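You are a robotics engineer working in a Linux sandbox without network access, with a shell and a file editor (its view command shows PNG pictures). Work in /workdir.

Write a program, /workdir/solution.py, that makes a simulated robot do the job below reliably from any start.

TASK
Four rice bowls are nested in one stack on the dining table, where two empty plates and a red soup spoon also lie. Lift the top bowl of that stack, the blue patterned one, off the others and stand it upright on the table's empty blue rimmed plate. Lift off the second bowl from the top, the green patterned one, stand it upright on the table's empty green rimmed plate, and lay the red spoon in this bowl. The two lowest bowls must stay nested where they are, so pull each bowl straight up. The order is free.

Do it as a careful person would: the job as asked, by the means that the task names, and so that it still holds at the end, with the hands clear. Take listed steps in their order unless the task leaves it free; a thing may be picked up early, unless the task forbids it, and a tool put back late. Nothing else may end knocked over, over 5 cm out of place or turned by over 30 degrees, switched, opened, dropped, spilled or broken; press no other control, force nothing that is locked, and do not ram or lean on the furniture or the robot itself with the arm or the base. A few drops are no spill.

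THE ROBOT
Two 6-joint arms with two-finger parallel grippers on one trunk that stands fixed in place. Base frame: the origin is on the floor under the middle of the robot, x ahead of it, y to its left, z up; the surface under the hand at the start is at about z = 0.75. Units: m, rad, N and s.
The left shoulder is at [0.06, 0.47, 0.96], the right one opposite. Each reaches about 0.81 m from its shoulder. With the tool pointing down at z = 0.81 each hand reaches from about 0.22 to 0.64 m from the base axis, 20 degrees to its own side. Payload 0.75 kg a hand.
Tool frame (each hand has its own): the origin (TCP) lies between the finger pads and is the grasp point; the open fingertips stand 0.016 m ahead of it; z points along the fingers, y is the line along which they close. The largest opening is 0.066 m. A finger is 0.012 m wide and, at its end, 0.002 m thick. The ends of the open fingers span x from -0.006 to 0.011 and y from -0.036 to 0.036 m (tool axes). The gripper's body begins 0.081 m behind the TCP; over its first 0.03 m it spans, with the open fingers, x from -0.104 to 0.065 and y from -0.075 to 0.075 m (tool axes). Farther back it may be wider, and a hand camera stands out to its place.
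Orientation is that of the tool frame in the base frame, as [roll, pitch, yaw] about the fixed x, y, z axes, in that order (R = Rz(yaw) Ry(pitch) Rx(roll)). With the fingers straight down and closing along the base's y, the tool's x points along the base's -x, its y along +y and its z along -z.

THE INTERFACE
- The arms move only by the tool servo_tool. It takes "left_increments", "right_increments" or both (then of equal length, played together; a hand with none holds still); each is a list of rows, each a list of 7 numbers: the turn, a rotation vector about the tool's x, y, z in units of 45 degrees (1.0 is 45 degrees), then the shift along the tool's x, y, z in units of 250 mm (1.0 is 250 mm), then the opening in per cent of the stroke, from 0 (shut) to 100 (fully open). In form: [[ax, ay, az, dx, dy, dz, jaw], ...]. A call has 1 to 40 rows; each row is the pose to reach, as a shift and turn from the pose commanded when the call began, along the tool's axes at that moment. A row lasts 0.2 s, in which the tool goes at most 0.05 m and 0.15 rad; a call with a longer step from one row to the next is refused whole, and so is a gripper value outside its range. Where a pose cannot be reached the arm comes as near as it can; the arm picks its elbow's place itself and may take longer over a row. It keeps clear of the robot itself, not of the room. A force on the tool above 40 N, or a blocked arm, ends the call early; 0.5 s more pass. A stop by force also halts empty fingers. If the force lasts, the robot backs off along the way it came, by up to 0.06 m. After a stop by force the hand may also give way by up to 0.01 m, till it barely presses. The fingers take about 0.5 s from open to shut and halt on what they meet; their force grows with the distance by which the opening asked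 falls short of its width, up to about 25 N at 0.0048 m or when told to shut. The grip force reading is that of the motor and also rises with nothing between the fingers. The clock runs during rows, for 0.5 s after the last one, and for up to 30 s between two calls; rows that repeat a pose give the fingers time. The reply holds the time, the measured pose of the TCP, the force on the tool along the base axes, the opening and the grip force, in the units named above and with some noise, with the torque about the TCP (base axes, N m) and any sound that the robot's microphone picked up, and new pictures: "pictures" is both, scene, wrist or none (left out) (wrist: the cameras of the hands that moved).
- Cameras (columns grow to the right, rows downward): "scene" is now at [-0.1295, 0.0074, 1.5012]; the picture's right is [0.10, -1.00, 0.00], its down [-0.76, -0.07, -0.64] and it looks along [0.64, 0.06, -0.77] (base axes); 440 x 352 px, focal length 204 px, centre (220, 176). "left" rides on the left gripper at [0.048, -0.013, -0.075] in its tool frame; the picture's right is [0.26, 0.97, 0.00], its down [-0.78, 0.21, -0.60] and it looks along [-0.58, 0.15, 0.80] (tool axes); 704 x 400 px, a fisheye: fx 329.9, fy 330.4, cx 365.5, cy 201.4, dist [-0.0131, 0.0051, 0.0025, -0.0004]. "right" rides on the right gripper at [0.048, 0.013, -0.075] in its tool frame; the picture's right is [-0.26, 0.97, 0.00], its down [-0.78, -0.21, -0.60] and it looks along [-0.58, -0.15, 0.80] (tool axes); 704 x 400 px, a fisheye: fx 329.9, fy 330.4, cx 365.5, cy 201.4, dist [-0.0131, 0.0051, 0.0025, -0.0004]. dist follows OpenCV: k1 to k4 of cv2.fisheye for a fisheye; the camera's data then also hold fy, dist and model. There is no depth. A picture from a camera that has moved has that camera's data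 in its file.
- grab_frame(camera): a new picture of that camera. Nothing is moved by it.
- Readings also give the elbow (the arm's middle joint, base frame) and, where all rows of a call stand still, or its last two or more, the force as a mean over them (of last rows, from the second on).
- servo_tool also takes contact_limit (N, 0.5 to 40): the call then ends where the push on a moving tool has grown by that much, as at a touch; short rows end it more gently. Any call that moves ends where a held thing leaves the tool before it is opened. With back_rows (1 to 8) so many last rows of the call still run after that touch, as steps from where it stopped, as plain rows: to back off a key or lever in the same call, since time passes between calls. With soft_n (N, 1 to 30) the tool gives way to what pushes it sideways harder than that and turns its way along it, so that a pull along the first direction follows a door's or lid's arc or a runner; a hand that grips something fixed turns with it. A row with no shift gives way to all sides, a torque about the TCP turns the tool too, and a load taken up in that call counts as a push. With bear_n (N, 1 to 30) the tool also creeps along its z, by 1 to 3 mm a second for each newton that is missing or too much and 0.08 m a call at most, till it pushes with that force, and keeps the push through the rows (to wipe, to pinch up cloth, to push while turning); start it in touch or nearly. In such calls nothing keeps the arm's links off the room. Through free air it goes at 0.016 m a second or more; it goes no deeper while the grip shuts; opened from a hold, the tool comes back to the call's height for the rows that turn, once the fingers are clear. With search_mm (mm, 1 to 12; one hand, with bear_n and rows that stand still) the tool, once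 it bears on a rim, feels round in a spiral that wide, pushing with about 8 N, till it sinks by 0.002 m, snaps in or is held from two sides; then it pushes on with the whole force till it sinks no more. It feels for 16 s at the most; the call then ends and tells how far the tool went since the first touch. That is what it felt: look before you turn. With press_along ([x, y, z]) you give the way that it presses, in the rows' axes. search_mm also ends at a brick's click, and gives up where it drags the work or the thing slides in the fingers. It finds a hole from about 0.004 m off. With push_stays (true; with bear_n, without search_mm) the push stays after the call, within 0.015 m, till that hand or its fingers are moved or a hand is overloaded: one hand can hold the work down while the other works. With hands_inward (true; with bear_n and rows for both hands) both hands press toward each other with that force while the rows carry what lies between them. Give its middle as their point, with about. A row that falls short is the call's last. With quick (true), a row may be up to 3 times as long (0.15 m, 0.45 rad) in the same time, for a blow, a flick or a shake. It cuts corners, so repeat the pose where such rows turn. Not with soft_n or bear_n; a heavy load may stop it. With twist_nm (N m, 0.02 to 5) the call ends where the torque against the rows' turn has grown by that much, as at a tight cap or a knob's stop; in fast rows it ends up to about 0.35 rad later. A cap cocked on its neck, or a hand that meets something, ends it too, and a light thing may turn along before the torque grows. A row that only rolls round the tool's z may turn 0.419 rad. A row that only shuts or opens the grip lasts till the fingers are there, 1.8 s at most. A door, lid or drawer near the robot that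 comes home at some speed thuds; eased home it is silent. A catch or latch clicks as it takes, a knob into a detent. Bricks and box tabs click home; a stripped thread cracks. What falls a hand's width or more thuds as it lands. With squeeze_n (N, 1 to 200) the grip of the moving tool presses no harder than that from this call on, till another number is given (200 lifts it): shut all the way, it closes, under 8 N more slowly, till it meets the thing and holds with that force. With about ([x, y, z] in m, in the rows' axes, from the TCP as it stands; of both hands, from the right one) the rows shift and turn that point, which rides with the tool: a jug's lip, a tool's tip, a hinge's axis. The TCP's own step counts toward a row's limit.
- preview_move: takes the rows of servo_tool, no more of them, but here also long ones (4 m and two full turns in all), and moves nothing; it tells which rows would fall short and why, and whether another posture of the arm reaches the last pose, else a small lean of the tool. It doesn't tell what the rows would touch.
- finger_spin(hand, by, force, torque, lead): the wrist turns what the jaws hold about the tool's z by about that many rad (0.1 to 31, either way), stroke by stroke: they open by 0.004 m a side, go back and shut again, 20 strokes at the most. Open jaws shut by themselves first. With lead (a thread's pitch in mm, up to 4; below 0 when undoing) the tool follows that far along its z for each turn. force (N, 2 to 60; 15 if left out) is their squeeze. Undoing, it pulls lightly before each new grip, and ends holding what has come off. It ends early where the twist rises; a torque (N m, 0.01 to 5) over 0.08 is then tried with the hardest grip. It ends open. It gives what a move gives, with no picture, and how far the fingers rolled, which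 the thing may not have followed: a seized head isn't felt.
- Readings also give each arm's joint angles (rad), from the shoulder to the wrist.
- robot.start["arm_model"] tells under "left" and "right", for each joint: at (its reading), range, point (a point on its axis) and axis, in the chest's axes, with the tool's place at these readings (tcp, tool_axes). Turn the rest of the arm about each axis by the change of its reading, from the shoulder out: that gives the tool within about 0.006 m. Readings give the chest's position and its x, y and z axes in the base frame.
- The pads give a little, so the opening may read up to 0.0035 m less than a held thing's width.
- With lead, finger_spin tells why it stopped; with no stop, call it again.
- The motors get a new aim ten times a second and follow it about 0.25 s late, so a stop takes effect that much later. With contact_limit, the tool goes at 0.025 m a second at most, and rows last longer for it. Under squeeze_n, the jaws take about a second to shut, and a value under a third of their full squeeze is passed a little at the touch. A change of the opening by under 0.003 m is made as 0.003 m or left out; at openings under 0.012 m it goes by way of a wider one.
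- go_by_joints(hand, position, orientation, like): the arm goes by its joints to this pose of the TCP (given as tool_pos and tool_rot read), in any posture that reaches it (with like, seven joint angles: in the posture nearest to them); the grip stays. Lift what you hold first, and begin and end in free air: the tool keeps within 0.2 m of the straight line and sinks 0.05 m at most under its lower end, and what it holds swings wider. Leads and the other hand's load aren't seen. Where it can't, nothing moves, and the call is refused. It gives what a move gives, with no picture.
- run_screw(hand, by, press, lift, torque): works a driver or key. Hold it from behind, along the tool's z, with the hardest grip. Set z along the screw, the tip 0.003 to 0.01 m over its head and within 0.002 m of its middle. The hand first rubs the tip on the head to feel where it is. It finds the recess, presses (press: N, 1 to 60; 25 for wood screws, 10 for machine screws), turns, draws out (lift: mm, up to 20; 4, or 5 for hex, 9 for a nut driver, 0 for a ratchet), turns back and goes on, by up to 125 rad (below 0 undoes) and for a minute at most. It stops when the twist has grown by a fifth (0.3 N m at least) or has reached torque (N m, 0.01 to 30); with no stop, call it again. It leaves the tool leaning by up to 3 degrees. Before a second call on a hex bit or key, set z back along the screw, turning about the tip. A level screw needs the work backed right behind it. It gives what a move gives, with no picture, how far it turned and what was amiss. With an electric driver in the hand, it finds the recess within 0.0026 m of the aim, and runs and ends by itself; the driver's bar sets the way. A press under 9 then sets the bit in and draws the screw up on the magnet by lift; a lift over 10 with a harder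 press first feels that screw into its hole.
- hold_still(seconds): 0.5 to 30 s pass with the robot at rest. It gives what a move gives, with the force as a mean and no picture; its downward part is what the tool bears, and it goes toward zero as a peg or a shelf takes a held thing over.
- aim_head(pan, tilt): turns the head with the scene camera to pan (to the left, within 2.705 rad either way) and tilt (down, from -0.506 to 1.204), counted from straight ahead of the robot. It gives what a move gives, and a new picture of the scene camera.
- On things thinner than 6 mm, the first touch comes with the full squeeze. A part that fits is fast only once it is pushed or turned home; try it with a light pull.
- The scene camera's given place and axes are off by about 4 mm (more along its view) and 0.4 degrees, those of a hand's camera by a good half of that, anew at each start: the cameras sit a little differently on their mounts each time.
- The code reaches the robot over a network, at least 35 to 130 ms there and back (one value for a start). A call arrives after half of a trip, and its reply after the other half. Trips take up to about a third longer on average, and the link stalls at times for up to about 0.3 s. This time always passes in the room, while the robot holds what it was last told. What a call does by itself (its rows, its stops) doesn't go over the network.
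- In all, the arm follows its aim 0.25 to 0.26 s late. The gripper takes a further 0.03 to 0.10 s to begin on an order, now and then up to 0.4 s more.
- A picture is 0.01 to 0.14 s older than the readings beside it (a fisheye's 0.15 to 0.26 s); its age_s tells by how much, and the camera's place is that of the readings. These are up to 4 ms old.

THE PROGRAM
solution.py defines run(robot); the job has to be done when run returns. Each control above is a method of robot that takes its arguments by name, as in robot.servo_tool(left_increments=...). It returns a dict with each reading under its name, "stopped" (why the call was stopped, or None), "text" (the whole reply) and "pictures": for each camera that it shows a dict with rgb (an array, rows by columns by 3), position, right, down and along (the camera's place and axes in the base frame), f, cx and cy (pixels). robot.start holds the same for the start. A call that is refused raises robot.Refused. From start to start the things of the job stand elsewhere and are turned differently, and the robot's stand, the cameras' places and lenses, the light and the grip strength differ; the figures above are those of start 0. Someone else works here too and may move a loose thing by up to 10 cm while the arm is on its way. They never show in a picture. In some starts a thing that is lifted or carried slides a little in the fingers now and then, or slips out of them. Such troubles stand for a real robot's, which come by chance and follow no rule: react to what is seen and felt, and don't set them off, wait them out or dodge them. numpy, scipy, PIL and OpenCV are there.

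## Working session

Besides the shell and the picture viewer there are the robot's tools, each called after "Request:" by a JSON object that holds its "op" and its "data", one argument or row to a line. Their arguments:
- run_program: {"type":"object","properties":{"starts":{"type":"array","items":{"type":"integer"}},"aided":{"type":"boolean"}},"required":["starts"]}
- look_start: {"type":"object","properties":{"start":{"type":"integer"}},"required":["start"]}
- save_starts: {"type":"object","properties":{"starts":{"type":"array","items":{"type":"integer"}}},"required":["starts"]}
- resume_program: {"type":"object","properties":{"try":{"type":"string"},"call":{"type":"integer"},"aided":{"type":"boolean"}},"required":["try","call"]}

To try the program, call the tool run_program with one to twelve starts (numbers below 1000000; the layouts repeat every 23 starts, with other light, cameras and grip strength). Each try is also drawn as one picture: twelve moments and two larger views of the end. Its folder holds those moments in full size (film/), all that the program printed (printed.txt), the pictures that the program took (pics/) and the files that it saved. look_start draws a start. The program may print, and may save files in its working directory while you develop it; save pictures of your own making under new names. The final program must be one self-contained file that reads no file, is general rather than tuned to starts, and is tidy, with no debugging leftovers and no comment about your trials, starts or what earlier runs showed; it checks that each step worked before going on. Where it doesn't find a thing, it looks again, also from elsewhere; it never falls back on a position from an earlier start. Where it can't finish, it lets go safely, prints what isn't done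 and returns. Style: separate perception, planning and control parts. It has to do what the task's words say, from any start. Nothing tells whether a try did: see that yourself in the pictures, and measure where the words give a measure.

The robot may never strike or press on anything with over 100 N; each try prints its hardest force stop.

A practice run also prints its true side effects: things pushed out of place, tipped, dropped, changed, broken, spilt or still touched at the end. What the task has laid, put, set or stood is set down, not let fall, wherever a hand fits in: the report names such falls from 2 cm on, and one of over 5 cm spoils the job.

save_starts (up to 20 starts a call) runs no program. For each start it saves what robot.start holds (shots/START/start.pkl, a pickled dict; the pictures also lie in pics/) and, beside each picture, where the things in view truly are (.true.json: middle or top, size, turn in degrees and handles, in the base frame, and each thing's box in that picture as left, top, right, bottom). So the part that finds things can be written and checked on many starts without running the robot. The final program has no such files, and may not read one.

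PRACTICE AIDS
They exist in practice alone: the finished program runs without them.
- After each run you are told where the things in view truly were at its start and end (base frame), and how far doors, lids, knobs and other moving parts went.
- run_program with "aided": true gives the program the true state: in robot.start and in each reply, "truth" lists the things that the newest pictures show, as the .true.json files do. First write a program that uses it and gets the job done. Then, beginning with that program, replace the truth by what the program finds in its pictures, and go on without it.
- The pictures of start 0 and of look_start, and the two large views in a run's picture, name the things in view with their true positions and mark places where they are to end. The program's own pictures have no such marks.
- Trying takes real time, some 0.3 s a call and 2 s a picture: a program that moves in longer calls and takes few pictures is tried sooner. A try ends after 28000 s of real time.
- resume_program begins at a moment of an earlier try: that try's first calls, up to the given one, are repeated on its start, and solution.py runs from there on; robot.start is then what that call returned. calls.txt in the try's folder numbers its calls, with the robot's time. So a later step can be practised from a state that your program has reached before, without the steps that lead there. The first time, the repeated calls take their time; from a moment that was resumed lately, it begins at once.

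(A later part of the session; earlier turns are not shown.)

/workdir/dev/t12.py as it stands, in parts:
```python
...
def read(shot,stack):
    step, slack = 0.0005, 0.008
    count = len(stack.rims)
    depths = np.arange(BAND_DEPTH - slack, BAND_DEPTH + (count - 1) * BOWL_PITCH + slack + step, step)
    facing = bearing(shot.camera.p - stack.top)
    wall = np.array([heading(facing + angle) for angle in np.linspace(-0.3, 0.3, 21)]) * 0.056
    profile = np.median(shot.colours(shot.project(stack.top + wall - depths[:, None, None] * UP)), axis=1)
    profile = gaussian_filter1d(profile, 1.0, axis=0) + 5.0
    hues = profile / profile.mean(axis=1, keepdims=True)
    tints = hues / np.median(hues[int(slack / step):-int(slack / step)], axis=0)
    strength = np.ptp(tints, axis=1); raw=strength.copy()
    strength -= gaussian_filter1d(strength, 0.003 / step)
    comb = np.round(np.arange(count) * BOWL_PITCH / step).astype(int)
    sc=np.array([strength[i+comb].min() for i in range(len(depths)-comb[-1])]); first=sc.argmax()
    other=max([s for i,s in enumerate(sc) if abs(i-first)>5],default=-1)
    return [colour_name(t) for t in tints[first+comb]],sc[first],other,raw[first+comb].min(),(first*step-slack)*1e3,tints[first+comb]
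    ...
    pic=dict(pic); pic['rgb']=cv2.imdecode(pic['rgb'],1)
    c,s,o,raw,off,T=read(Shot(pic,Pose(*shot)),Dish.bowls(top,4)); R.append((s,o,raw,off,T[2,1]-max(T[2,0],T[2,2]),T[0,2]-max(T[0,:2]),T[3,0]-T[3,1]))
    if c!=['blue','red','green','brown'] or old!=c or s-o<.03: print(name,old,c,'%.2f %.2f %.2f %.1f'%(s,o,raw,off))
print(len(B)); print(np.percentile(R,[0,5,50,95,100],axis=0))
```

```bash
cd /workdir/dev && sed -i 's/strength\[i+comb\].min()/strength[i+comb].mean()/; s/ or old!=c or s-o<.03/ or s-o<.04/' t12.py && sed -i 's/R.append((s,o,raw/R.append((s,s-o,raw/' t12.py && OMP_NUM_THREADS=1 python3 t12.py
```

```text
022_start5 ['blue', 'blue', 'blue', 'blue'] ['blue', 'red', 'green', 'brown'] 0.31 0.31 0.35 -3.0
024_start14 ['blue', 'red', 'green', 'brown'] ['blue', 'red', 'green', 'brown'] 0.32 0.31 0.29 -6.0
024_start19 ['blue', 'red', 'green', 'brown'] ['blue', 'red', 'green', 'brown'] 0.32 0.31 0.24 -3.5
032_start16 ['blue', 'red', 'green', 'brown'] ['blue', 'red', 'green', 'brown'] 0.37 0.35 0.28 -3.5
032_start17 ['blue', 'red', 'green', 'brown'] ['red', 'green', 'brown', 'brown'] 0.42 0.42 0.29 8.0
032_start18 ['blue', 'red', 'green', 'brown'] ['blue', 'red', 'green', 'brown'] 0.33 0.33 0.33 -3.0
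032_start20 ['blue', 'red', 'green', 'brown'] ['blue', 'red', 'green', 'brown'] 0.37 0.34 0.42 -2.5
033_start11 ['blue', 'red', 'green', 'brown'] ['red', 'green', 'brown', 'brown'] 0.33 0.33 0.28 8.0
033_start18 ['blue', 'red', 'green', 'brown'] ['red', 'green', 'brown', 'brown'] 0.33 0.33 0.27 8.0
033_start19 ['blue', 'blue', 'blue', 'blue'] ['blue', 'red', 'green', 'brown'] 0.35 0.33 0.30 -3.0
033_start24 ['blue', 'red', 'green', 'brown'] ['blue', 'red', 'green', 'brown'] 0.32 0.31 0.29 -2.5
035_start41 ['blue', 'red', 'green', 'brown'] ['red', 'green', 'brown', 'brown'] 0.39 0.38 0.33 8.0
035_start60 ['blue', 'red', 'green', 'brown'] ['blue', 'red', 'green', 'brown'] 0.37 0.34 0.41 -3.5
037_start18 ['blue', 'blue', 'blue', 'blue'] ['blue', 'red', 'green', 'brown'] 0.30 0.30 0.28 -3.5
037_start47 ['blue', 'red', 'green', 'brown'] ['blue', 'red', 'green', 'brown'] 0.33 0.31 0.28 -2.0
038_start36 ['blue', 'red', 'green', 'brown'] ['blue', 'red', 'green', 'brown'] 0.35 0.33 0.45 -3.0
038_start39 ['blue', 'red', 'green', 'brown'] ['blue', 'red', 'green', 'brown'] 0.34 0.32 0.35 -4.0
038_start48 ['blue', 'red', 'green', 'brown'] ['blue', 'red', 'green', 'brown'] 0.36 0.35 0.38 -2.5
038_start52 ['blue', 'red', 'green', 'brown'] ['red', 'green', 'brown', 'brown'] 0.33 0.33 0.29 7.5
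039_start64 ['blue', 'red', 'green', 'brown'] ['red', 'green', 'brown', 'brown'] 0.39 0.38 0.26 7.5
039_start68 ['blue', 'red', 'green', 'brown'] ['blue', 'red', 'green', 'brown'] 0.40 0.38 0.51 -3.0
039_start71 ['blue', 'blue', 'blue', 'blue'] ['blue', 'red', 'green', 'brown'] 0.36 0.34 0.29 -3.0
042_start18 ['blue', 'red', 'green', 'brown'] ['blue', 'red', 'green', 'brown'] 0.31 0.30 0.24 -3.0
042_start3 ['blue', 'red', 'green', 'brown'] ['blue', 'red', 'green', 'brown'] 0.30 0.28 0.35 -2.5
042_start6 ['blue', 'red', 'green', 'brown'] ['blue', 'red', 'green', 'brown'] 0.33 0.33 0.30 -3.5
043_start75 ['blue', 'red', 'green', 'brown'] ['red', 'green', 'brown', 'brown'] 0.39 0.38 0.31 7.5
043_start80 ['blue', 'red', 'green', 'brown'] ['blue', 'red', 'green', 'brown'] 0.39 0.38 0.34 -4.0
043_start82 ['blue', 'red', 'green', 'brown'] ['blue', 'red', 'green', 'brown'] 0.35 0.33 0.48 -5.0
043_start83 ['blue', 'blue', 'blue', 'blue'] ['blue', 'red', 'green', 'brown'] 0.35 0.33 0.43 -3.5
043_start85 ['blue', 'red', 'green', 'brown'] ['blue', 'red', 'green', 'brown'] 0.36 0.33 0.36 -4.0
98
[[ 0.29  0.    0.24 -6.   -0.5  -0.92  0.15]
 [ 0.31  0.    0.27 -3.57 -0.36 -0.8   0.17]
 [ 0.37  0.3   0.4  -1.    0.15  0.32  0.26]
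 [ 0.43  0.45  0.5   7.5   0.2   0.37  0.4 ]
 [ 0.46  0.49  0.56  8.    0.21  0.4   0.51]]
```

```bash
cd /workdir && grep -n "def band_colours" -A 50 src/p3.py && cat dev/t12.py && cat dev/final.sh dev/mk.sh && wc -l src/*.py
```

```text
274:def band_colours(shot, stack):
275-    """Colours of the bands under the rims of a stack that is seen from the side, top one first."""
276-    step, slack = 0.0005, 0.008
277-    count = len(stack.rims)
278-    depths = np.arange(BAND_DEPTH - slack, BAND_DEPTH + (count - 1) * BOWL_PITCH + slack + step, step)
279-    facing = bearing(shot.camera.p - stack.top)
280-    wall = np.array([heading(facing + angle) for angle in np.linspace(-0.3, 0.3, 21)]) * 0.056
281-    profile = np.median(shot.colours(shot.project(stack.top + wall - depths[:, None, None] * UP)), axis=1)
282-    white = np.percentile(profile[int(slack / step):-int(slack / step)], 60, axis=0)
283-    tints = gaussian_filter1d(profile / np.maximum(white, 1.0), 1.0, axis=0)
284-    strength = np.ptp(tints, axis=1)
285-    strength -= gaussian_filter1d(strength, 0.003 / step)
286-    comb = np.round(np.arange(count) * BOWL_PITCH / step).astype(int)
287-    first = max(range(len(depths) - comb[-1]), key=lambda i: strength[i + comb].min())
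288-    return [colour_name(tint) for tint in tints[first + comb]]
289-
290-
291-# ======================================================================================
292-# Perception: a bowl that has fallen
293-# ======================================================================================
294-
295-# A bowl at any tilt shows an edge all along its rim, and plain china just inside it.
296-RIM, MOUTH = circle(BOWL_RADIUS, 0.0, 48), circle(0.8 * BOWL_RADIUS, 0.0, 48)
297-
298-
299-def rim_signs(shot, plates, blur):
300-    """Two images: nearness to an edge of china, the plates' aside, and how unlike plain china a pixel is."""
301-    china = (shot.rgb[..., 2] > 0.72 * shot.rgb[..., 0]).astype(np.uint8)
302-    china = cv2.dilate(cv2.morphologyEx(china, cv2.MORPH_OPEN, np.ones((5, 5))), np.ones((5, 5))) > 0
303-    light = cv2.GaussianBlur(shot.rgb[..., 2], (0, 0), 1.2)
304-    edges = (cv2.Canny(light, 12, 28, L2gradient=True) > 0) & china & (shot.hidden == 0)
305-    rows, columns = np.nonzero(edges)
306-    points = shot.on_plane(np.column_stack([columns, rows]), TABLE_Z + PLATE_HEIGHT)
307-    for plate in plates:
308-        band = np.abs(np.linalg.norm(points - plate.top, axis=1) - PLATE_RADIUS + 0.003) < 0.007
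309-        edges[rows[band], columns[band]] = False
310-    distance = cv2.distanceTransform((~edges).astype(np.uint8), cv2.DIST_L2, 3)
311-    nearness = np.exp(-0.5 * (distance / blur) ** 2)
312-    return nearness, np.maximum(nearness, ~china & (shot.hidden == 0))
313-
314-
315-class RimEvidence:
316-    """What several pictures together tell of where a bowl's rim may be."""
317-
318-    def __init__(self, shots, plates, blur):
319-        self.shots = shots
320-        self.edges, self.flaws = zip(*(rim_signs(shot, plates, blur) for shot in shots))
321-
322-    def _mean(self, images, points):
323-        return np.mean([sample(image, shot.project(points)) for shot, image in zip(self.shots, images)], axis=0)
324-
from common import *
import os
src(0,1,2,3)
if not os.path.exists('bands.pkl'):
    B=[]
    for d in sorted(glob.glob('/workdir/runs/0[234]*/log.pkl')):
        try: L=pickle.load(open(d,'rb'))
        except Exception: continue
        for i,(n,k,r) in enumerate(L):
            if n=='grab_frame': pic=list(r['pictures'].values())[0]
            if n=='note' and k[0]=='bands' and 'shot' in r: B.append((d.split('/')[-2],pic,r['shot'],r['top'],k[1]))
    pickle.dump(B,open('bands.pkl','wb'))
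B=pickle.load(open('bands.pkl','rb'))
def read(shot,stack):
    step, slack = 0.0005, 0.008
    count = len(stack.rims)
    depths = np.arange(BAND_DEPTH - slack, BAND_DEPTH + (count - 1) * BOWL_PITCH + slack + step, step)
    facing = bearing(shot.camera.p - stack.top)
    wall = np.array([heading(facing + angle) for angle in np.linspace(-0.3, 0.3, 21)]) * 0.056
    profile = np.median(shot.colours(shot.project(stack.top + wall - depths[:, None, None] * UP)), axis=1)
    profile = gaussian_filter1d(profile, 1.0, axis=0) + 5.0
    hues = profile / profile.mean(axis=1, keepdims=True)
    tints = hues / np.median(hues[int(slack / step):-int(slack / step)], axis=0)
    strength = np.ptp(tints, axis=1); raw=strength.copy()
    strength -= gaussian_filter1d(strength, 0.003 / step)
    comb = np.round(np.arange(count) * BOWL_PITCH / step).astype(int)
    sc=np.array([strength[i+comb].mean() for i in range(len(depths)-comb[-1])]); first=sc.argmax()
    other=max([s for i,s in enumerate(sc) if abs(i-first)>5],default=-1)
    return [colour_name(t) for t in tints[first+comb]],sc[first],other,raw[first+comb].min(),(first*step-slack)*1e3,tints[first+comb]
np.set_printoptions(precision=2); R=[]
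for name,pic,shot,top,old in B:
    pic=dict(pic); pic['rgb']=cv2.imdecode(pic['rgb'],1)
    c,s,o,raw,off,T=read(Shot(pic,Pose(*shot)),Dish.bowls(top,4)); R.append((s,s-o,raw,off,T[2,1]-max(T[2,0],T[2,2]),T[0,2]-max(T[0,:2]),T[3,0]-T[3,1]))
    if c!=['blue','red','green','brown'] or s-o<.04: print(name,old,c,'%.2f %.2f %.2f %.1f'%(s,o,raw,off))
print(len(B)); print(np.percentile(R,[0,5,50,95,100],axis=0))
#!/bin/bash
# clean build
cd /workdir; cat src/p?.py | grep -v '#D$' > solution.py; python3 -m py_compile solution.py && wc -l solution.py
awk 'length>120{print FILENAME": "FNR": "length}' solution.py
python3 dev/lint.py solution.py
#!/bin/bash
# usage: mk.sh [extra files]  -> development build with the recorder
cd /workdir; cat src/p?.py "$@" dev/rec.py > solution.py; python3 -m py_compile solution.py && wc -l solution.py
   30 src/p0.py
  155 src/p1.py
  128 src/p2.py
  373 src/p3.py
  211 src/p4.py
  282 src/p5.py
  216 src/p6.py
  413 src/p7.py
  158 src/p8.py
 1966 total
```

```bash
cd /workdir && cat src/p0.py src/p1.py src/p2.py | grep -v '#D$'
```

```text
import contextlib
import copy
import itertools

import cv2
import numpy as np
from scipy.ndimage import gaussian_filter1d, map_coordinates, maximum_filter
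from scipy.optimize import minimize
from scipy.spatial.transform import Rotation

# The task calls the green bowl the second from the top and wants the two lowest left nested. Where
# the green one is the third, both cannot hold. With True, the bowl over it is lifted aside and
# afterwards nested in the lowest one; with False, the job stops after the blue bowl.
MAY_LIFT_COVERING_BOWL = True

TABLE_Z = 0.75
WORK_AREA = ((0.24, 0.68), (-0.42, 0.42))
UP = np.array([0.0, 0.0, 1.0])

BOWL_COUNT = 4
BOWL_RADIUS = 0.0567
BOWL_HEIGHT = 0.0567
BOWL_PITCH = 0.0106
BOWL_BODY = ((0.054, 0.046), (0.0505, 0.034), (0.046, 0.022), (0.036, 0.013), (0.024, 0.0))
BAND_DEPTH = 0.005
PLATE_RADIUS = 0.0797
PLATE_HEIGHT = 0.0205
PLATE_FLOOR = 0.0055
FINGER_TIP = 0.016
MAX_OPENING = 0.066


# ======================================================================================
# Geometry
# ======================================================================================

def turn(rotvec):
    """Rotation matrix of a rotation vector."""
    return cv2.Rodrigues(np.array(rotvec, dtype=float))[0]


def rotvec_of(matrix):
    return Rotation.from_matrix(matrix).as_rotvec()


def unit(vector):
    vector = np.asarray(vector, dtype=float)
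    return vector / np.maximum(np.linalg.norm(vector, axis=-1, keepdims=True), 1e-12)


def heading(angle):
    """Level unit vector at this angle from the base's x."""
    return np.array([np.cos(angle), np.sin(angle), 0.0])


def bearing(vector):
    return np.arctan2(vector[1], vector[0])


def level_distance(a, b):
    return float(np.hypot(a[0] - b[0], a[1] - b[1]))


def nearest_rotation(matrix):
    u, _, v = np.linalg.svd(np.asarray(matrix, dtype=float))
    return u @ v


def circle(radius, height, count=120):
    angle = np.arange(count) * 2 * np.pi / count
    return np.column_stack([radius * np.cos(angle), radius * np.sin(angle), np.full(count, height)])


def box_points(xs, ys, z):
    return np.array([[x, y, z] for x in xs for y in ys])


class Pose:
    """A frame: its origin p and its axes, the columns of R."""

    def __init__(self, p=(0.0, 0.0, 0.0), R=None):
        self.p = np.array(p, dtype=float)
        self.R = np.eye(3) if R is None else np.array(R, dtype=float)

    def __matmul__(self, other):
        return Pose(self.p + self.R @ other.p, self.R @ other.R)

    def inverse(self):
        return Pose(-self.R.T @ self.p, self.R.T)

    def to_outer(self, points):
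        return np.asarray(points) @ self.R.T + self.p

    def to_inner(self, points):
        return (np.asarray(points) - self.p) @ self.R

    def shifted(self, shift):
        return Pose(self.p + shift, self.R)

    def nudged(self, twist, about=None):
        """Turned by twist[3:], about a point or its own origin, and shifted by twist[:3], in outer axes."""
        R, about = turn(twist[3:]), self.p if about is None else about
        return Pose(about + R @ (self.p - about) + twist[:3], R @ self.R)

    def twist_to(self, other):
        return np.concatenate([other.p - self.p, rotvec_of(other.R @ self.R.T)])


class Lens:
    """Pinhole or fisheye projection of one picture."""

    def __init__(self, picture):
        self.focal = np.array([picture["f"], picture.get("fy", picture["f"])])
        self.centre = np.array([picture["cx"], picture["cy"]], dtype=float)
        self.dist = np.array(picture["dist"]) if picture.get("model") == "fisheye" else None
        if self.dist is None:
            self.centre -= 0.5

    def _stretch(self, angle):
        k, a2 = self.dist, angle * angle
        return 1 + a2 * (k[0] + a2 * (k[1] + a2 * (k[2] + a2 * k[3])))

    def pixels(self, points):
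        if self.dist is None:
            return points[..., :2] / np.maximum(points[..., 2:], 1e-6) * self.focal + self.centre
        off_axis = np.hypot(points[..., 0], points[..., 1]) + 1e-12
        angle = np.minimum(np.arctan2(off_axis, points[..., 2]), 1.6)
        scale = angle * self._stretch(angle) / off_axis
        return points[..., :2] * scale[..., None] * self.focal + self.centre

    def rays(self, pixels):
        flat = (np.asarray(pixels, dtype=float) - self.centre) / self.focal
        if self.dist is None:
            return unit(np.concatenate([flat, np.ones_like(flat[..., :1])], axis=-1))
        stretched = np.linalg.norm(flat, axis=-1, keepdims=True) + 1e-12
        angle = stretched
        for _ in range(5):
            angle = stretched / self._stretch(angle)
        return np.concatenate([flat * np.sin(angle) / stretched, np.cos(angle)], axis=-1)


class Kinematics:
    """One arm's chain of joints, as the robot describes it at the start."""

    def __init__(self, start, side):
        model = start["arm_model"][side]
        chest = Pose(start["chest position"], nearest_rotation(np.array(start["chest axes"]).T))
        self.moving = [i for i, axis in enumerate(model["axis"]) if np.any(axis)]
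        self.home = np.array(model["at"])[self.moving]
        self.limits = np.array(model["range"])[self.moving]
        self.points = chest.to_outer(np.array(model["point"])[self.moving])
        self.axes = unit(np.array(model["axis"])[self.moving]) @ chest.R.T
        self.tool = chest @ Pose(model["tcp"], nearest_rotation(np.array(model["tool_axes"]).T))
        self.shoulder = self.points[1]
        self.wrist = self.tool.to_inner(self.points[4])  # in the tool frame

    def chain(self, joints):
        """The tool's pose, and a point on each joint's axis with that axis."""
        R, shift = np.eye(3), np.zeros(3)
        points, axes = np.empty((6, 3)), np.empty((6, 3))
        for i in range(6):
            points[i], axes[i] = R @ self.points[i] + shift, R @ self.axes[i]
            R = R @ turn(self.axes[i] * (joints[i] - self.home[i]))
            shift = points[i] - R @ self.points[i]
        return Pose(shift, R) @ self.tool, points, axes

    def forward(self, joints):
        return self.chain(joints)[0]

    def jacobian(self, joints):
        tool, points, axes = self.chain(joints)
        return tool, np.vstack([np.cross(axes, tool.p - points).T, axes.T])

    def inverse(self, goal, seed):
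        """Joints near the seed that give this pose, or None."""
        joints = np.array(seed, dtype=float)
        for _ in range(40):
            tool, J = self.jacobian(joints)
            error = tool.twist_to(goal)
            if np.abs(error).max() < 2e-5:
                return joints
            step = np.linalg.solve(J.T @ J + 1e-5 * np.eye(6), J.T @ error)
            joints = joints + step * min(1.0, 0.4 / np.abs(step).max())
            joints = np.clip(joints, self.limits[:, 0], self.limits[:, 1])
        return None


# ======================================================================================
# Perception: edges and fitting
# ======================================================================================

def sample(image, pixels, outside=0.0, order=1):
    return map_coordinates(image, [pixels[..., 1], pixels[..., 0]], order=order, cval=outside)


def falling_edges(image, hidden, pixels, normals, reach, least):
    """Where the image falls most steeply along each normal, and whether that edge is usable."""
    offsets = np.arange(-reach - 2.0, reach + 2.01, 0.5)
    probes = pixels[:, None] + normals[:, None] * offsets[None, :, None]
    fall = -2 * gaussian_filter1d(sample(image, probes), 1.6, axis=1, order=1)
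    fall[sample(hidden, probes, outside=1, order=0) > 0] = 0
    fall[:, :3] = fall[:, -3:] = 0
    rows = np.arange(len(pixels))
    best = np.clip(fall.argmax(axis=1), 1, len(offsets) - 2)
    before, peak, after = fall[rows, best - 1], fall[rows, best], fall[rows, best + 1]
    found = (peak > least) & (before > 0) & (after > 0)
    offset = offsets[best] + 0.25 * (before - after) / np.minimum(before - 2 * peak + after, -1e-6)
    return pixels + normals * np.where(found, offset, 0.0)[:, None], found


def robust_fit(misfit, start, sigma, scale, noise=1.0, rounds=5):
    """Least squares with Cauchy weights on misfit(x), and a zero-mean prior of this sigma on x."""
    x, sigma = np.array(start, dtype=float), np.asarray(sigma, dtype=float)
    hessian = np.eye(len(x))
    for _ in range(rounds):
        residual = misfit(x)
        J = np.column_stack([(misfit(x + 1e-3 * step) - residual) / 1e-3 for step in np.diag(sigma)])
        weight = 1 / (1 + (residual / scale) ** 2) / noise ** 2
        hessian = J.T @ (J * weight[:, None]) + np.eye(len(x))
        x = x - sigma * np.linalg.solve(hessian, J.T @ (weight * residual) + x / sigma)
    return x, np.linalg.inv(hessian) * np.outer(sigma, sigma)


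def told_camera(picture):
    axes = np.column_stack([picture["right"], picture["down"], picture["along"]])
    return Pose(picture["position"], nearest_rotation(axes))


class Shot:
    """A picture with its lens and the camera's pose as far as it is known."""

    def __init__(self, picture, camera=None):
        self.rgb = np.asarray(picture["rgb"])
        self.lens = Lens(picture)
        self.camera = camera or told_camera(picture)
        self.hidden = self._border()
        colour = self.rgb.astype(np.float32)
        # China is neutral and wood is warm, in light and in shade alike.
        self.paleness = np.minimum(colour[..., 2] - colour[..., 0], 10.0)
        self.redness = colour @ np.float32([1, -2, 1])

    def _border(self):
        rows, columns = self.rgb.shape[:2]
        hidden = np.ones((rows, columns), np.uint8)
        hidden[3:-3, 3:-3] = 0
        if self.lens.dist is not None:
            v, u = np.mgrid[:rows, :columns]
            hidden[np.hypot(u - self.lens.centre[0], v - self.lens.centre[1]) > 355] = 1
        return hidden

    def hide(self, mask):
        """Leaves out the patches of this mask, with a margin."""
        patches = cv2.morphologyEx(mask.astype(np.uint8), cv2.MORPH_OPEN, np.ones((5, 5)))
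        margin = 3 if self.lens.dist is None else 7
        self.hidden = self.hidden | cv2.dilate(patches, np.ones((margin, margin)))
        return self

    def hide_robot(self):
        """Leaves out the black parts of the picture: fingers, hands and arms."""
        return self.hide(self.rgb.max(axis=2) < 75)

    def project(self, points, camera=None):
        return self.lens.pixels((camera or self.camera).to_inner(points))

    def on_plane(self, pixels, z):
        """Where the rays of these pixels meet the level plane at z."""
        rays = self.lens.rays(pixels) @ self.camera.R.T
        return self.camera.p + rays * (z - self.camera.p[2]) / np.minimum(rays[..., 2:], -1e-3)

    def sees(self, pixels):
        return sample(self.hidden, pixels, outside=1, order=0) == 0

    def colours(self, pixels):
        return np.stack([sample(self.rgb[..., i].astype(float), pixels) for i in range(3)], axis=-1)


# ======================================================================================
# Perception: the hand camera's seat on the gripper
# ======================================================================================

def finger_outline(opening):
    """Points on the straight edges of both fingertips in the tool frame, and their tangents."""
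    half = opening / 2
    edges = (((0.0090, half - 0.0002, 0.016), (-0.0006, half - 0.0002, 0.016), 0.25, 0.75, 8),
             ((-0.0006, half - 0.0002, 0.016), (-0.0161, half + 0.0037, -0.030), 0.06, 1.0, 24),
             ((0.0164, half + 0.0172, -0.020), (0.0090, half + 0.0022, 0.016), 0.0, 0.92, 24))
    points, tangents = [], []
    for start, end, first, last, count in edges:
        span = np.subtract(end, start)
        points.append(start + span * np.linspace(first, last, count)[:, None])
        tangents.append(np.tile(unit(span), (count, 1)))
    points, tangents, mirror = np.vstack(points), np.vstack(tangents), np.array([1, -1, 1])
    return np.vstack([points, points * mirror]), np.vstack([tangents, -tangents * mirror])


def locate_hand_camera(picture, told, opening):
    """The camera's pose in the tool frame, corrected by where the open fingers appear."""
    shot = Shot(picture)
    darkness = -np.sqrt(shot.rgb.max(axis=2).astype(np.float32))
    points, tangents = finger_outline(opening)
    x = np.zeros(4)
    for reach in (18, 10, 5, 3):
        pixels = shot.project(points, told.shifted(x[:3]))
        along = unit(shot.project(points + 1e-4 * tangents, told.shifted(x[:3])) - pixels)
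        normals = np.column_stack([-along[:, 1], along[:, 0]])
        edges, found = falling_edges(darkness, shot.hidden, pixels, normals, reach, 0.6)

        def misfit(x):
            gap = shot.project(points[found], told.shifted(x[:3])) - edges[found]
            return np.sum(gap * normals[found], axis=1) - x[3]

        x, _ = robust_fit(misfit, x, [0.003, 0.003, 0.003, 0.3], max(0.4, reach / 6))
    return told.shifted(x[:3]), float(np.sum(np.abs(misfit(x)) < 0.8)) / len(points)
```

```bash
cd /workdir && cat src/p3.py
```

```text
# ======================================================================================
# Perception: plates and bowls
# ======================================================================================

# How far edges are sought in each round of a fit, in pixels.
SCENE_REACHES = (4, 2.5, 2)
NEAR_REACHES = (14, 7, 3)
WIDE_REACHES = (30, 18, 9, 4, 3)


def outward_normals(pixels):
    """Unit normals of a closed outline."""
    along = unit(np.roll(pixels, -1, axis=0) - np.roll(pixels, 1, axis=0))
    normals = np.column_stack([along[:, 1], -along[:, 0]])
    return normals * np.sign(np.sum(normals * (pixels - pixels.mean(axis=0))))


class Thing:
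    """Something on the table, with a pose and an outline that can be fitted to pictures."""

    def __init__(self, pose):
        self.pose = pose

    def at(self, pose):
        twin = copy.copy(self)
        twin.pose = pose
        return twin

    def in_view(self, shot, local, dishes):
        """The pixels of these points of the thing, and which of them are in view."""
        points = self.pose.to_outer(local)
        pixels = shot.project(points)
        free = shot.sees(pixels)
        for dish in dishes:
            free &= ~dish.covers(shot.camera.p, points, 0.001)
        return pixels, free


class Dish(Thing):
    """A plate, a bowl or a stack of bowls: circles about one axis, with the origin at the foot."""

    doubt = np.array([0.003, 0.003, 0.0, 0.0, 0.0, 0.0])  # of the shifts along x, y, z and the turns about them

    def __init__(self, foot, rims, body=()):
        super().__init__(Pose(foot))
        self.rims, self.body = list(rims), list(body)
        self.under = None  # the plate that it stands on
        self.beside = None  # the stack close to which a bowl is to stand on this plate
        self.handled_at = None  # the bearing of the part of the rim that has to stay free for a hand

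    @classmethod
    def plate(cls, xy):
        return cls([xy[0], xy[1], TABLE_Z], [(PLATE_RADIUS, PLATE_HEIGHT)])

    @classmethod
    def bowls(cls, xy, count=1, foot_z=TABLE_Z):
        rims = [(BOWL_RADIUS, BOWL_HEIGHT + k * BOWL_PITCH) for k in range(count)]
        return cls([xy[0], xy[1], foot_z], rims, BOWL_BODY)

    @property
    def radius(self):
        return self.rims[-1][0]

    @property
    def top(self):
        return self.pose.to_outer([0.0, 0.0, self.rims[-1][1]])

    @property
    def tilt(self):
        return float(np.arccos(min(self.pose.R[2, 2], 1.0)))

    def covers(self, eye, points, margin, but=None):
        """Whether the lines of sight from the eye through these points pass through the dish."""
        eye, points = self.pose.to_inner(eye), self.pose.to_inner(points)
        rays = points - eye
        covered = np.zeros(len(points), bool)
        for ring in self.rims + self.body:
            if ring != but:
                travel = (ring[1] - eye[2]) / np.minimum(rays[:, 2:], -1e-6)
                covered |= np.linalg.norm(eye[:2] + rays[:, :2] * travel, axis=1) < ring[0] + margin
        return covered

    def gap(self, points):
        """How far these points stay from the dish."""
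        radii, heights = np.array(sorted(self.rims + self.body, key=lambda ring: ring[1])).T
        local = self.pose.to_inner(points)
        beside = np.hypot(local[:, 0], local[:, 1]) - np.interp(local[:, 2] + 0.01, heights, radii)
        return np.maximum(beside, local[:, 2] - heights[-1]).min()

    def outline(self, shot, others):
        """The rim points that stand out against the table, with their pixels and outward normals."""
        parts = []
        for rim in self.rims:
            local = circle(*rim, 180)
            points = self.pose.to_outer(local)
            pixels = shot.project(points)
            normals = outward_normals(pixels)
            free = shot.sees(pixels) & ~self.covers(shot.camera.p, points, 0.0, but=rim)
            for other in others:
                free &= ~other.covers(shot.camera.p, points, 0.003)
            behind = shot.colours(pixels + 5 * normals)
            free &= (behind[:, 0] > behind[:, 2]) | (behind.min(axis=1) > 120)
            parts.append((local[free], pixels[free], normals[free]))
        return [np.vstack(part) for part in zip(*parts)]

    @staticmethod
    def contrast(shot):
        return shot.paleness


class Sighting:
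    """Things and camera, moved within their doubts till the outlines fit one picture.

    camera_at maps six numbers of unit doubt to the camera's pose; guesses are level shifts to
    begin with for some of the things; screens are dishes that only hide what is behind them.
    """

    def __init__(self, shot, things, camera_at, reaches, guesses=None, screens=()):
        shot = copy.copy(shot)
        twists = np.array([np.pad((guesses or {}).get(thing, (0.0, 0.0)), (0, 4)) for thing in things])
        doubts = np.maximum([thing.doubt for thing in things], np.abs(twists))
        free = doubts > 0
        x = np.concatenate([np.zeros(7), twists[free]])
        sigma = np.concatenate([np.ones(6), [0.4], doubts[free]])

        def poses(x):
            twists[free] = x[7:]
            return [thing.pose.nudged(twist, about=thing.top) for thing, twist in zip(things, twists)]

        def gaps(x):
            camera = camera_at(x[:6])
            return [np.sum((shot.project(pose.to_outer(local), camera) - edges) * normals, axis=1) + x[6]
                    for pose, (local, edges, normals) in zip(poses(x), matches)]

        for reach in reaches:
            shot.camera = camera_at(x[:6])
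            placed = [thing.at(pose) for thing, pose in zip(things, poses(x))]
            matches, expected = [], []
            for thing in placed:
                others = [other for other in placed if other is not thing] + list(screens)
                local, pixels, normals = thing.outline(shot, others)
                edges, found = falling_edges(thing.contrast(shot), shot.hidden, pixels, normals, reach, 4.0)
                matches.append((local[found], edges[found], normals[found]))
                expected.append(len(local))
            x, covariance = robust_fit(lambda x: np.concatenate(gaps(x)), x, sigma,
                                       max(0.6, reach / 5), noise=1.5, rounds=3)
        tolerance, self.share, self.least = (0.7, 0.7, 60) if shot.lens.dist is None else (1.4, 0.5, 22)
        self.camera_error, self.camera_doubt = x[:6], covariance[:6, :6]
        self.pose = dict(zip(things, poses(x)))
        self.expected = dict(zip(things, expected))
        self.support = {thing: int(np.sum(np.abs(gap) < tolerance)) for thing, gap in zip(things, gaps(x))}
        self.gaps = gaps(x); self.matches = matches  #D

    def shows(self, dish):
        return self.support[dish] >= max(self.least, self.share * self.expected[dish])

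    def shows_well(self, dish):
        return self.support[dish] >= max(self.least, 40, 0.7 * self.expected[dish])

    def misses(self, dish):
        """Whether the dish should have been seen and was not."""
        return self.expected[dish] >= 1.3 * self.least and not self.shows(dish)

    def allows(self, dish):
        """Whether the little that could be seen of the dish, if anything, is there."""
        return self.support[dish] >= self.share * self.expected[dish] - 5

    def vouches(self, dish):
        """Whether the dish is seen, or is hidden against its own plate, which is seen."""
        return self.shows(dish) or (not self.misses(dish) and dish.under is not None and self.shows(dish.under))


def table_grid(cell, border, z):
    """Points at the height z over the work area and a border round it."""
    xs, ys = (np.arange(low - border, high + border, cell) for low, high in WORK_AREA)
    return np.stack([*np.meshgrid(xs, ys, indexing="ij"), np.full((len(xs), len(ys)), z)], axis=-1)


def find_rings(shot, radius, z, count):
    """Middles of the likeliest pale discs of this radius on the level plane at z."""
    cell = 0.003
    grid = table_grid(cell, radius, z)
    pixels = shot.project(grid)
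    pale = cv2.GaussianBlur(sample(shot.paleness, pixels), (0, 0), 1.2)
    slope = np.stack(np.gradient(pale), axis=-1)
    slope *= (shot.sees(pixels) / (np.linalg.norm(slope, axis=-1) + 4.0))[..., None]
    half = int(radius / cell) + 5
    offsets = np.stack(np.mgrid[-half:half + 1, -half:half + 1], axis=-1) * cell
    ring = np.exp(-0.5 * ((np.linalg.norm(offsets, axis=-1) - radius) / 0.003) ** 2)
    inward = -unit(offsets) * (ring / ring.sum())[..., None]
    score = sum(cv2.filter2D(slope[..., i].astype(float), -1, inward[..., i],
                             borderType=cv2.BORDER_CONSTANT) for i in range(2))
    peaks = (score == cv2.dilate(score, np.ones((13, 13)))) & (score > 0.08)
    for axis, (low, high) in enumerate(WORK_AREA):
        peaks &= (grid[..., axis] > low) & (grid[..., axis] < high)
    return list(grid[peaks][np.argsort(-score[peaks])[:count], :2])


def could_stand(dish, xy, places):
    """Whether someone can have shifted the dish here, when the dishes are at these places."""
    if dish.under is not None:
        return level_distance(xy, places[dish.under].p) < 0.05
    others = [pose for other, pose in places.items() if other is not dish and other.under is None]
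    return level_distance(xy, dish.top) < 0.125 and all(level_distance(xy, pose.p) > 0.1 for pose in others)


def follow_dishes(shot, dishes, camera_at, reaches, screens=()):
    """Moves the dishes to where the picture shows them, also those that someone has shifted.

    A dish that is seen at a shallow angle is easily mistaken for another, and is left where it was.
    """
    seen, guesses = Sighting(shot, dishes, camera_at, reaches, screens=screens), {}
    below = [dish for dish in dishes if unit(shot.camera.p - dish.top)[2] > 0.55]
    for dish in below:
        for xy in find_rings(shot, dish.radius, dish.top[2], 4) if seen.misses(dish) else []:
            if could_stand(dish, xy, seen.pose):
                tried = {**guesses, dish: xy - dish.top[:2]}
                other = Sighting(shot, dishes, camera_at, reaches, tried, screens)
                if other.shows_well(dish) and sum(other.support.values()) > sum(seen.support.values()):
                    seen, guesses = other, tried
                    break
    for dish in below:
        if seen.vouches(dish) and not seen.shows(dish):
            dish.pose = dish.pose.shifted(seen.pose[dish.under].p - dish.under.pose.p)
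    for dish in filter(seen.shows, below):
        dish.pose = seen.pose[dish]
    return seen


def find_dishes(shot, model, known=()):
    """All dishes like this model that the scene camera shows beside the known ones, clearest first."""
    found = []
    for xy in find_rings(shot, model.radius, model.top[2], 8):
        dish = model.at(Pose([xy[0], xy[1], model.pose.p[2]]))
        seen = Sighting(shot, [dish], lambda _: shot.camera, SCENE_REACHES, screens=known)
        if seen.shows(dish):
            found.append((seen.support[dish], dish.at(seen.pose[dish])))
    distinct = []
    for _, dish in sorted(found, key=lambda entry: -entry[0]):
        if all(level_distance(dish.top, other.top) > model.radius for other in distinct):
            distinct.append(dish)
    return distinct


def colour_name(tint):
    """Name of a colour that is given relative to the white china beside it."""
    red, green, blue = tint
    if tint.max() - tint.min() < 0.04:
        return None
    if red >= max(green, blue):
        return "brown" if green - blue > 0.2 * (red - blue) else "red"
    return "blue" if blue > green else "green"


def plate_colour(shot, plate, others):
    """Colour of the thin band inside a plate's edge, if it is blue or green."""
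    radii = np.arange(0.066, 0.0785, 0.0005)
    points = np.stack([plate.pose.to_outer(circle(r, PLATE_HEIGHT - 0.001)) for r in radii], axis=1)
    pixels = shot.project(points)
    free = shot.sees(pixels).all(axis=1)
    for other in others:
        free &= ~other.covers(shot.camera.p, points[:, -1], 0.012)
    if free.sum() < 20:
        return None
    colours = shot.colours(pixels[free])
    band = colours[np.arange(len(colours)), colours[..., 0].argmin(axis=1)]
    tint = np.median(band / np.maximum(colours[:, :4].mean(axis=1), 1.0), axis=0)
    name = colour_name(tint)
    return name if name in ("blue", "green") else None


def band_colours(shot, stack):
    """Colours of the bands under the rims of a stack that is seen from the side, top one first."""
    step, slack = 0.0005, 0.008
    count = len(stack.rims)
    depths = np.arange(BAND_DEPTH - slack, BAND_DEPTH + (count - 1) * BOWL_PITCH + slack + step, step)
    facing = bearing(shot.camera.p - stack.top)
    wall = np.array([heading(facing + angle) for angle in np.linspace(-0.3, 0.3, 21)]) * 0.056
    profile = np.median(shot.colours(shot.project(stack.top + wall - depths[:, None, None] * UP)), axis=1)
    white = np.percentile(profile[int(slack / step):-int(slack / step)], 60, axis=0)
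    tints = gaussian_filter1d(profile / np.maximum(white, 1.0), 1.0, axis=0)
    strength = np.ptp(tints, axis=1)
    strength -= gaussian_filter1d(strength, 0.003 / step)
    comb = np.round(np.arange(count) * BOWL_PITCH / step).astype(int)
    first = max(range(len(depths) - comb[-1]), key=lambda i: strength[i + comb].min())
    return [colour_name(tint) for tint in tints[first + comb]]


# ======================================================================================
# Perception: a bowl that has fallen
# ======================================================================================

# A bowl at any tilt shows an edge all along its rim, and plain china just inside it.
RIM, MOUTH = circle(BOWL_RADIUS, 0.0, 48), circle(0.8 * BOWL_RADIUS, 0.0, 48)


def rim_signs(shot, plates, blur):
    """Two images: nearness to an edge of china, the plates' aside, and how unlike plain china a pixel is."""
    china = (shot.rgb[..., 2] > 0.72 * shot.rgb[..., 0]).astype(np.uint8)
    china = cv2.dilate(cv2.morphologyEx(china, cv2.MORPH_OPEN, np.ones((5, 5))), np.ones((5, 5))) > 0
    light = cv2.GaussianBlur(shot.rgb[..., 2], (0, 0), 1.2)
    edges = (cv2.Canny(light, 12, 28, L2gradient=True) > 0) & china & (shot.hidden == 0)
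    rows, columns = np.nonzero(edges)
    points = shot.on_plane(np.column_stack([columns, rows]), TABLE_Z + PLATE_HEIGHT)
    for plate in plates:
        band = np.abs(np.linalg.norm(points - plate.top, axis=1) - PLATE_RADIUS + 0.003) < 0.007
        edges[rows[band], columns[band]] = False
    distance = cv2.distanceTransform((~edges).astype(np.uint8), cv2.DIST_L2, 3)
    nearness = np.exp(-0.5 * (distance / blur) ** 2)
    return nearness, np.maximum(nearness, ~china & (shot.hidden == 0))


class RimEvidence:
    """What several pictures together tell of where a bowl's rim may be."""

    def __init__(self, shots, plates, blur):
        self.shots = shots
        self.edges, self.flaws = zip(*(rim_signs(shot, plates, blur) for shot in shots))

    def _mean(self, images, points):
        return np.mean([sample(image, shot.project(points)) for shot, image in zip(self.shots, images)], axis=0)

    def score(self, rim):
        return np.mean(self._mean(self.edges, rim.to_outer(RIM)) - self._mean(self.flaws, rim.to_outer(MOUTH)))

    def candidates(self, near, count):
        """The best poses of a rim on a grid of places round this one, and of tilts."""
        cell, pad, half = 0.004, 15, np.array([36, 44, 10])
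        middle = np.array([near[0], near[1], TABLE_Z + BOWL_HEIGHT + 0.038])
        steps = np.meshgrid(*(np.arange(-n - pad, n + pad + 1) for n in half), indexing="ij")
        grid = middle + cell * np.stack(steps, axis=-1)
        votes = [(100 * self._mean(images, grid)).astype(np.int16) for images in (self.edges, self.flaws)]
        leans = np.arange(-8, 9) * 0.13
        tilts = [turn([a, b, 0.0]) for a in leans for b in leans if np.hypot(a, b) < 1.05]
        scores = np.zeros((len(tilts), *(2 * half + 1)), np.int16)
        for score, R in zip(scores, tilts):
            for ring, vote in ((RIM, votes[0]), (MOUTH, -votes[1])):
                for corner in np.round(ring @ R.T / cell).astype(int) + pad:
                    score += vote[tuple(map(slice, corner, corner + score.shape))]
        best, tilt = scores.max(axis=0), scores.argmax(axis=0)
        peaks = np.argwhere(best == maximum_filter(best, (5, 5, 3)))
        peaks = peaks[np.argsort(-best[tuple(peaks.T)])[:count]]
        return [Pose(middle + cell * (peak - half), tilts[tilt[tuple(peak)]]) for peak in peaks]

    def refined(self, rim):
        def moved(x):
            return rim.nudged(np.append(x, 0.0) * [0.003, 0.003, 0.003, 0.05, 0.05, 0.0])

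        return moved(minimize(lambda x: -self.score(moved(x)), np.zeros(5), options={"eps": 0.03, "maxiter": 12}).x)


def find_fallen_bowl(shots, near, dishes):
    """The bowl, upright or not, that these pictures show besides the known dishes, or None."""
    plates = [dish for dish in dishes if not dish.body]
    coarse, fine = RimEvidence(shots, plates, 3.0), RimEvidence(shots, plates, 1.8)
    rims = [fine.refined(coarse.refined(rim)) for rim in coarse.candidates(near, 10)]
    note('rims', near=near, rims=[(fine.score(rim), rim.p, rim.R) for rim in rims], dishes=[(d.pose.p, d.pose.R, d.rims) for d in dishes])  #D
    for rim in sorted(rims, key=fine.score, reverse=True):
        bowl = Dish.bowls((0, 0)).at(rim @ Pose(-BOWL_HEIGHT * UP))
        under = [dish.top[2] for dish in dishes if dish.body and level_distance(dish.top, bowl.top) < 0.06]
        lowest = max(under) + 0.6 * BOWL_PITCH if under else TABLE_Z + BOWL_HEIGHT - 0.006
        if fine.score(rim) > 0.24 and bowl.top[2] > lowest and bowl.tilt < 1.1:
            return bowl
    return None


def nested_in(bowl, dishes):
    """The bowls in which this one is fully seated, or None."""
    return next((dish for dish in dishes
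                 if dish.body and bowl.tilt < 0.2 and level_distance(bowl.top, dish.top) < 0.018
                 and bowl.top[2] < dish.top[2] + BOWL_PITCH + 0.007), None)
```

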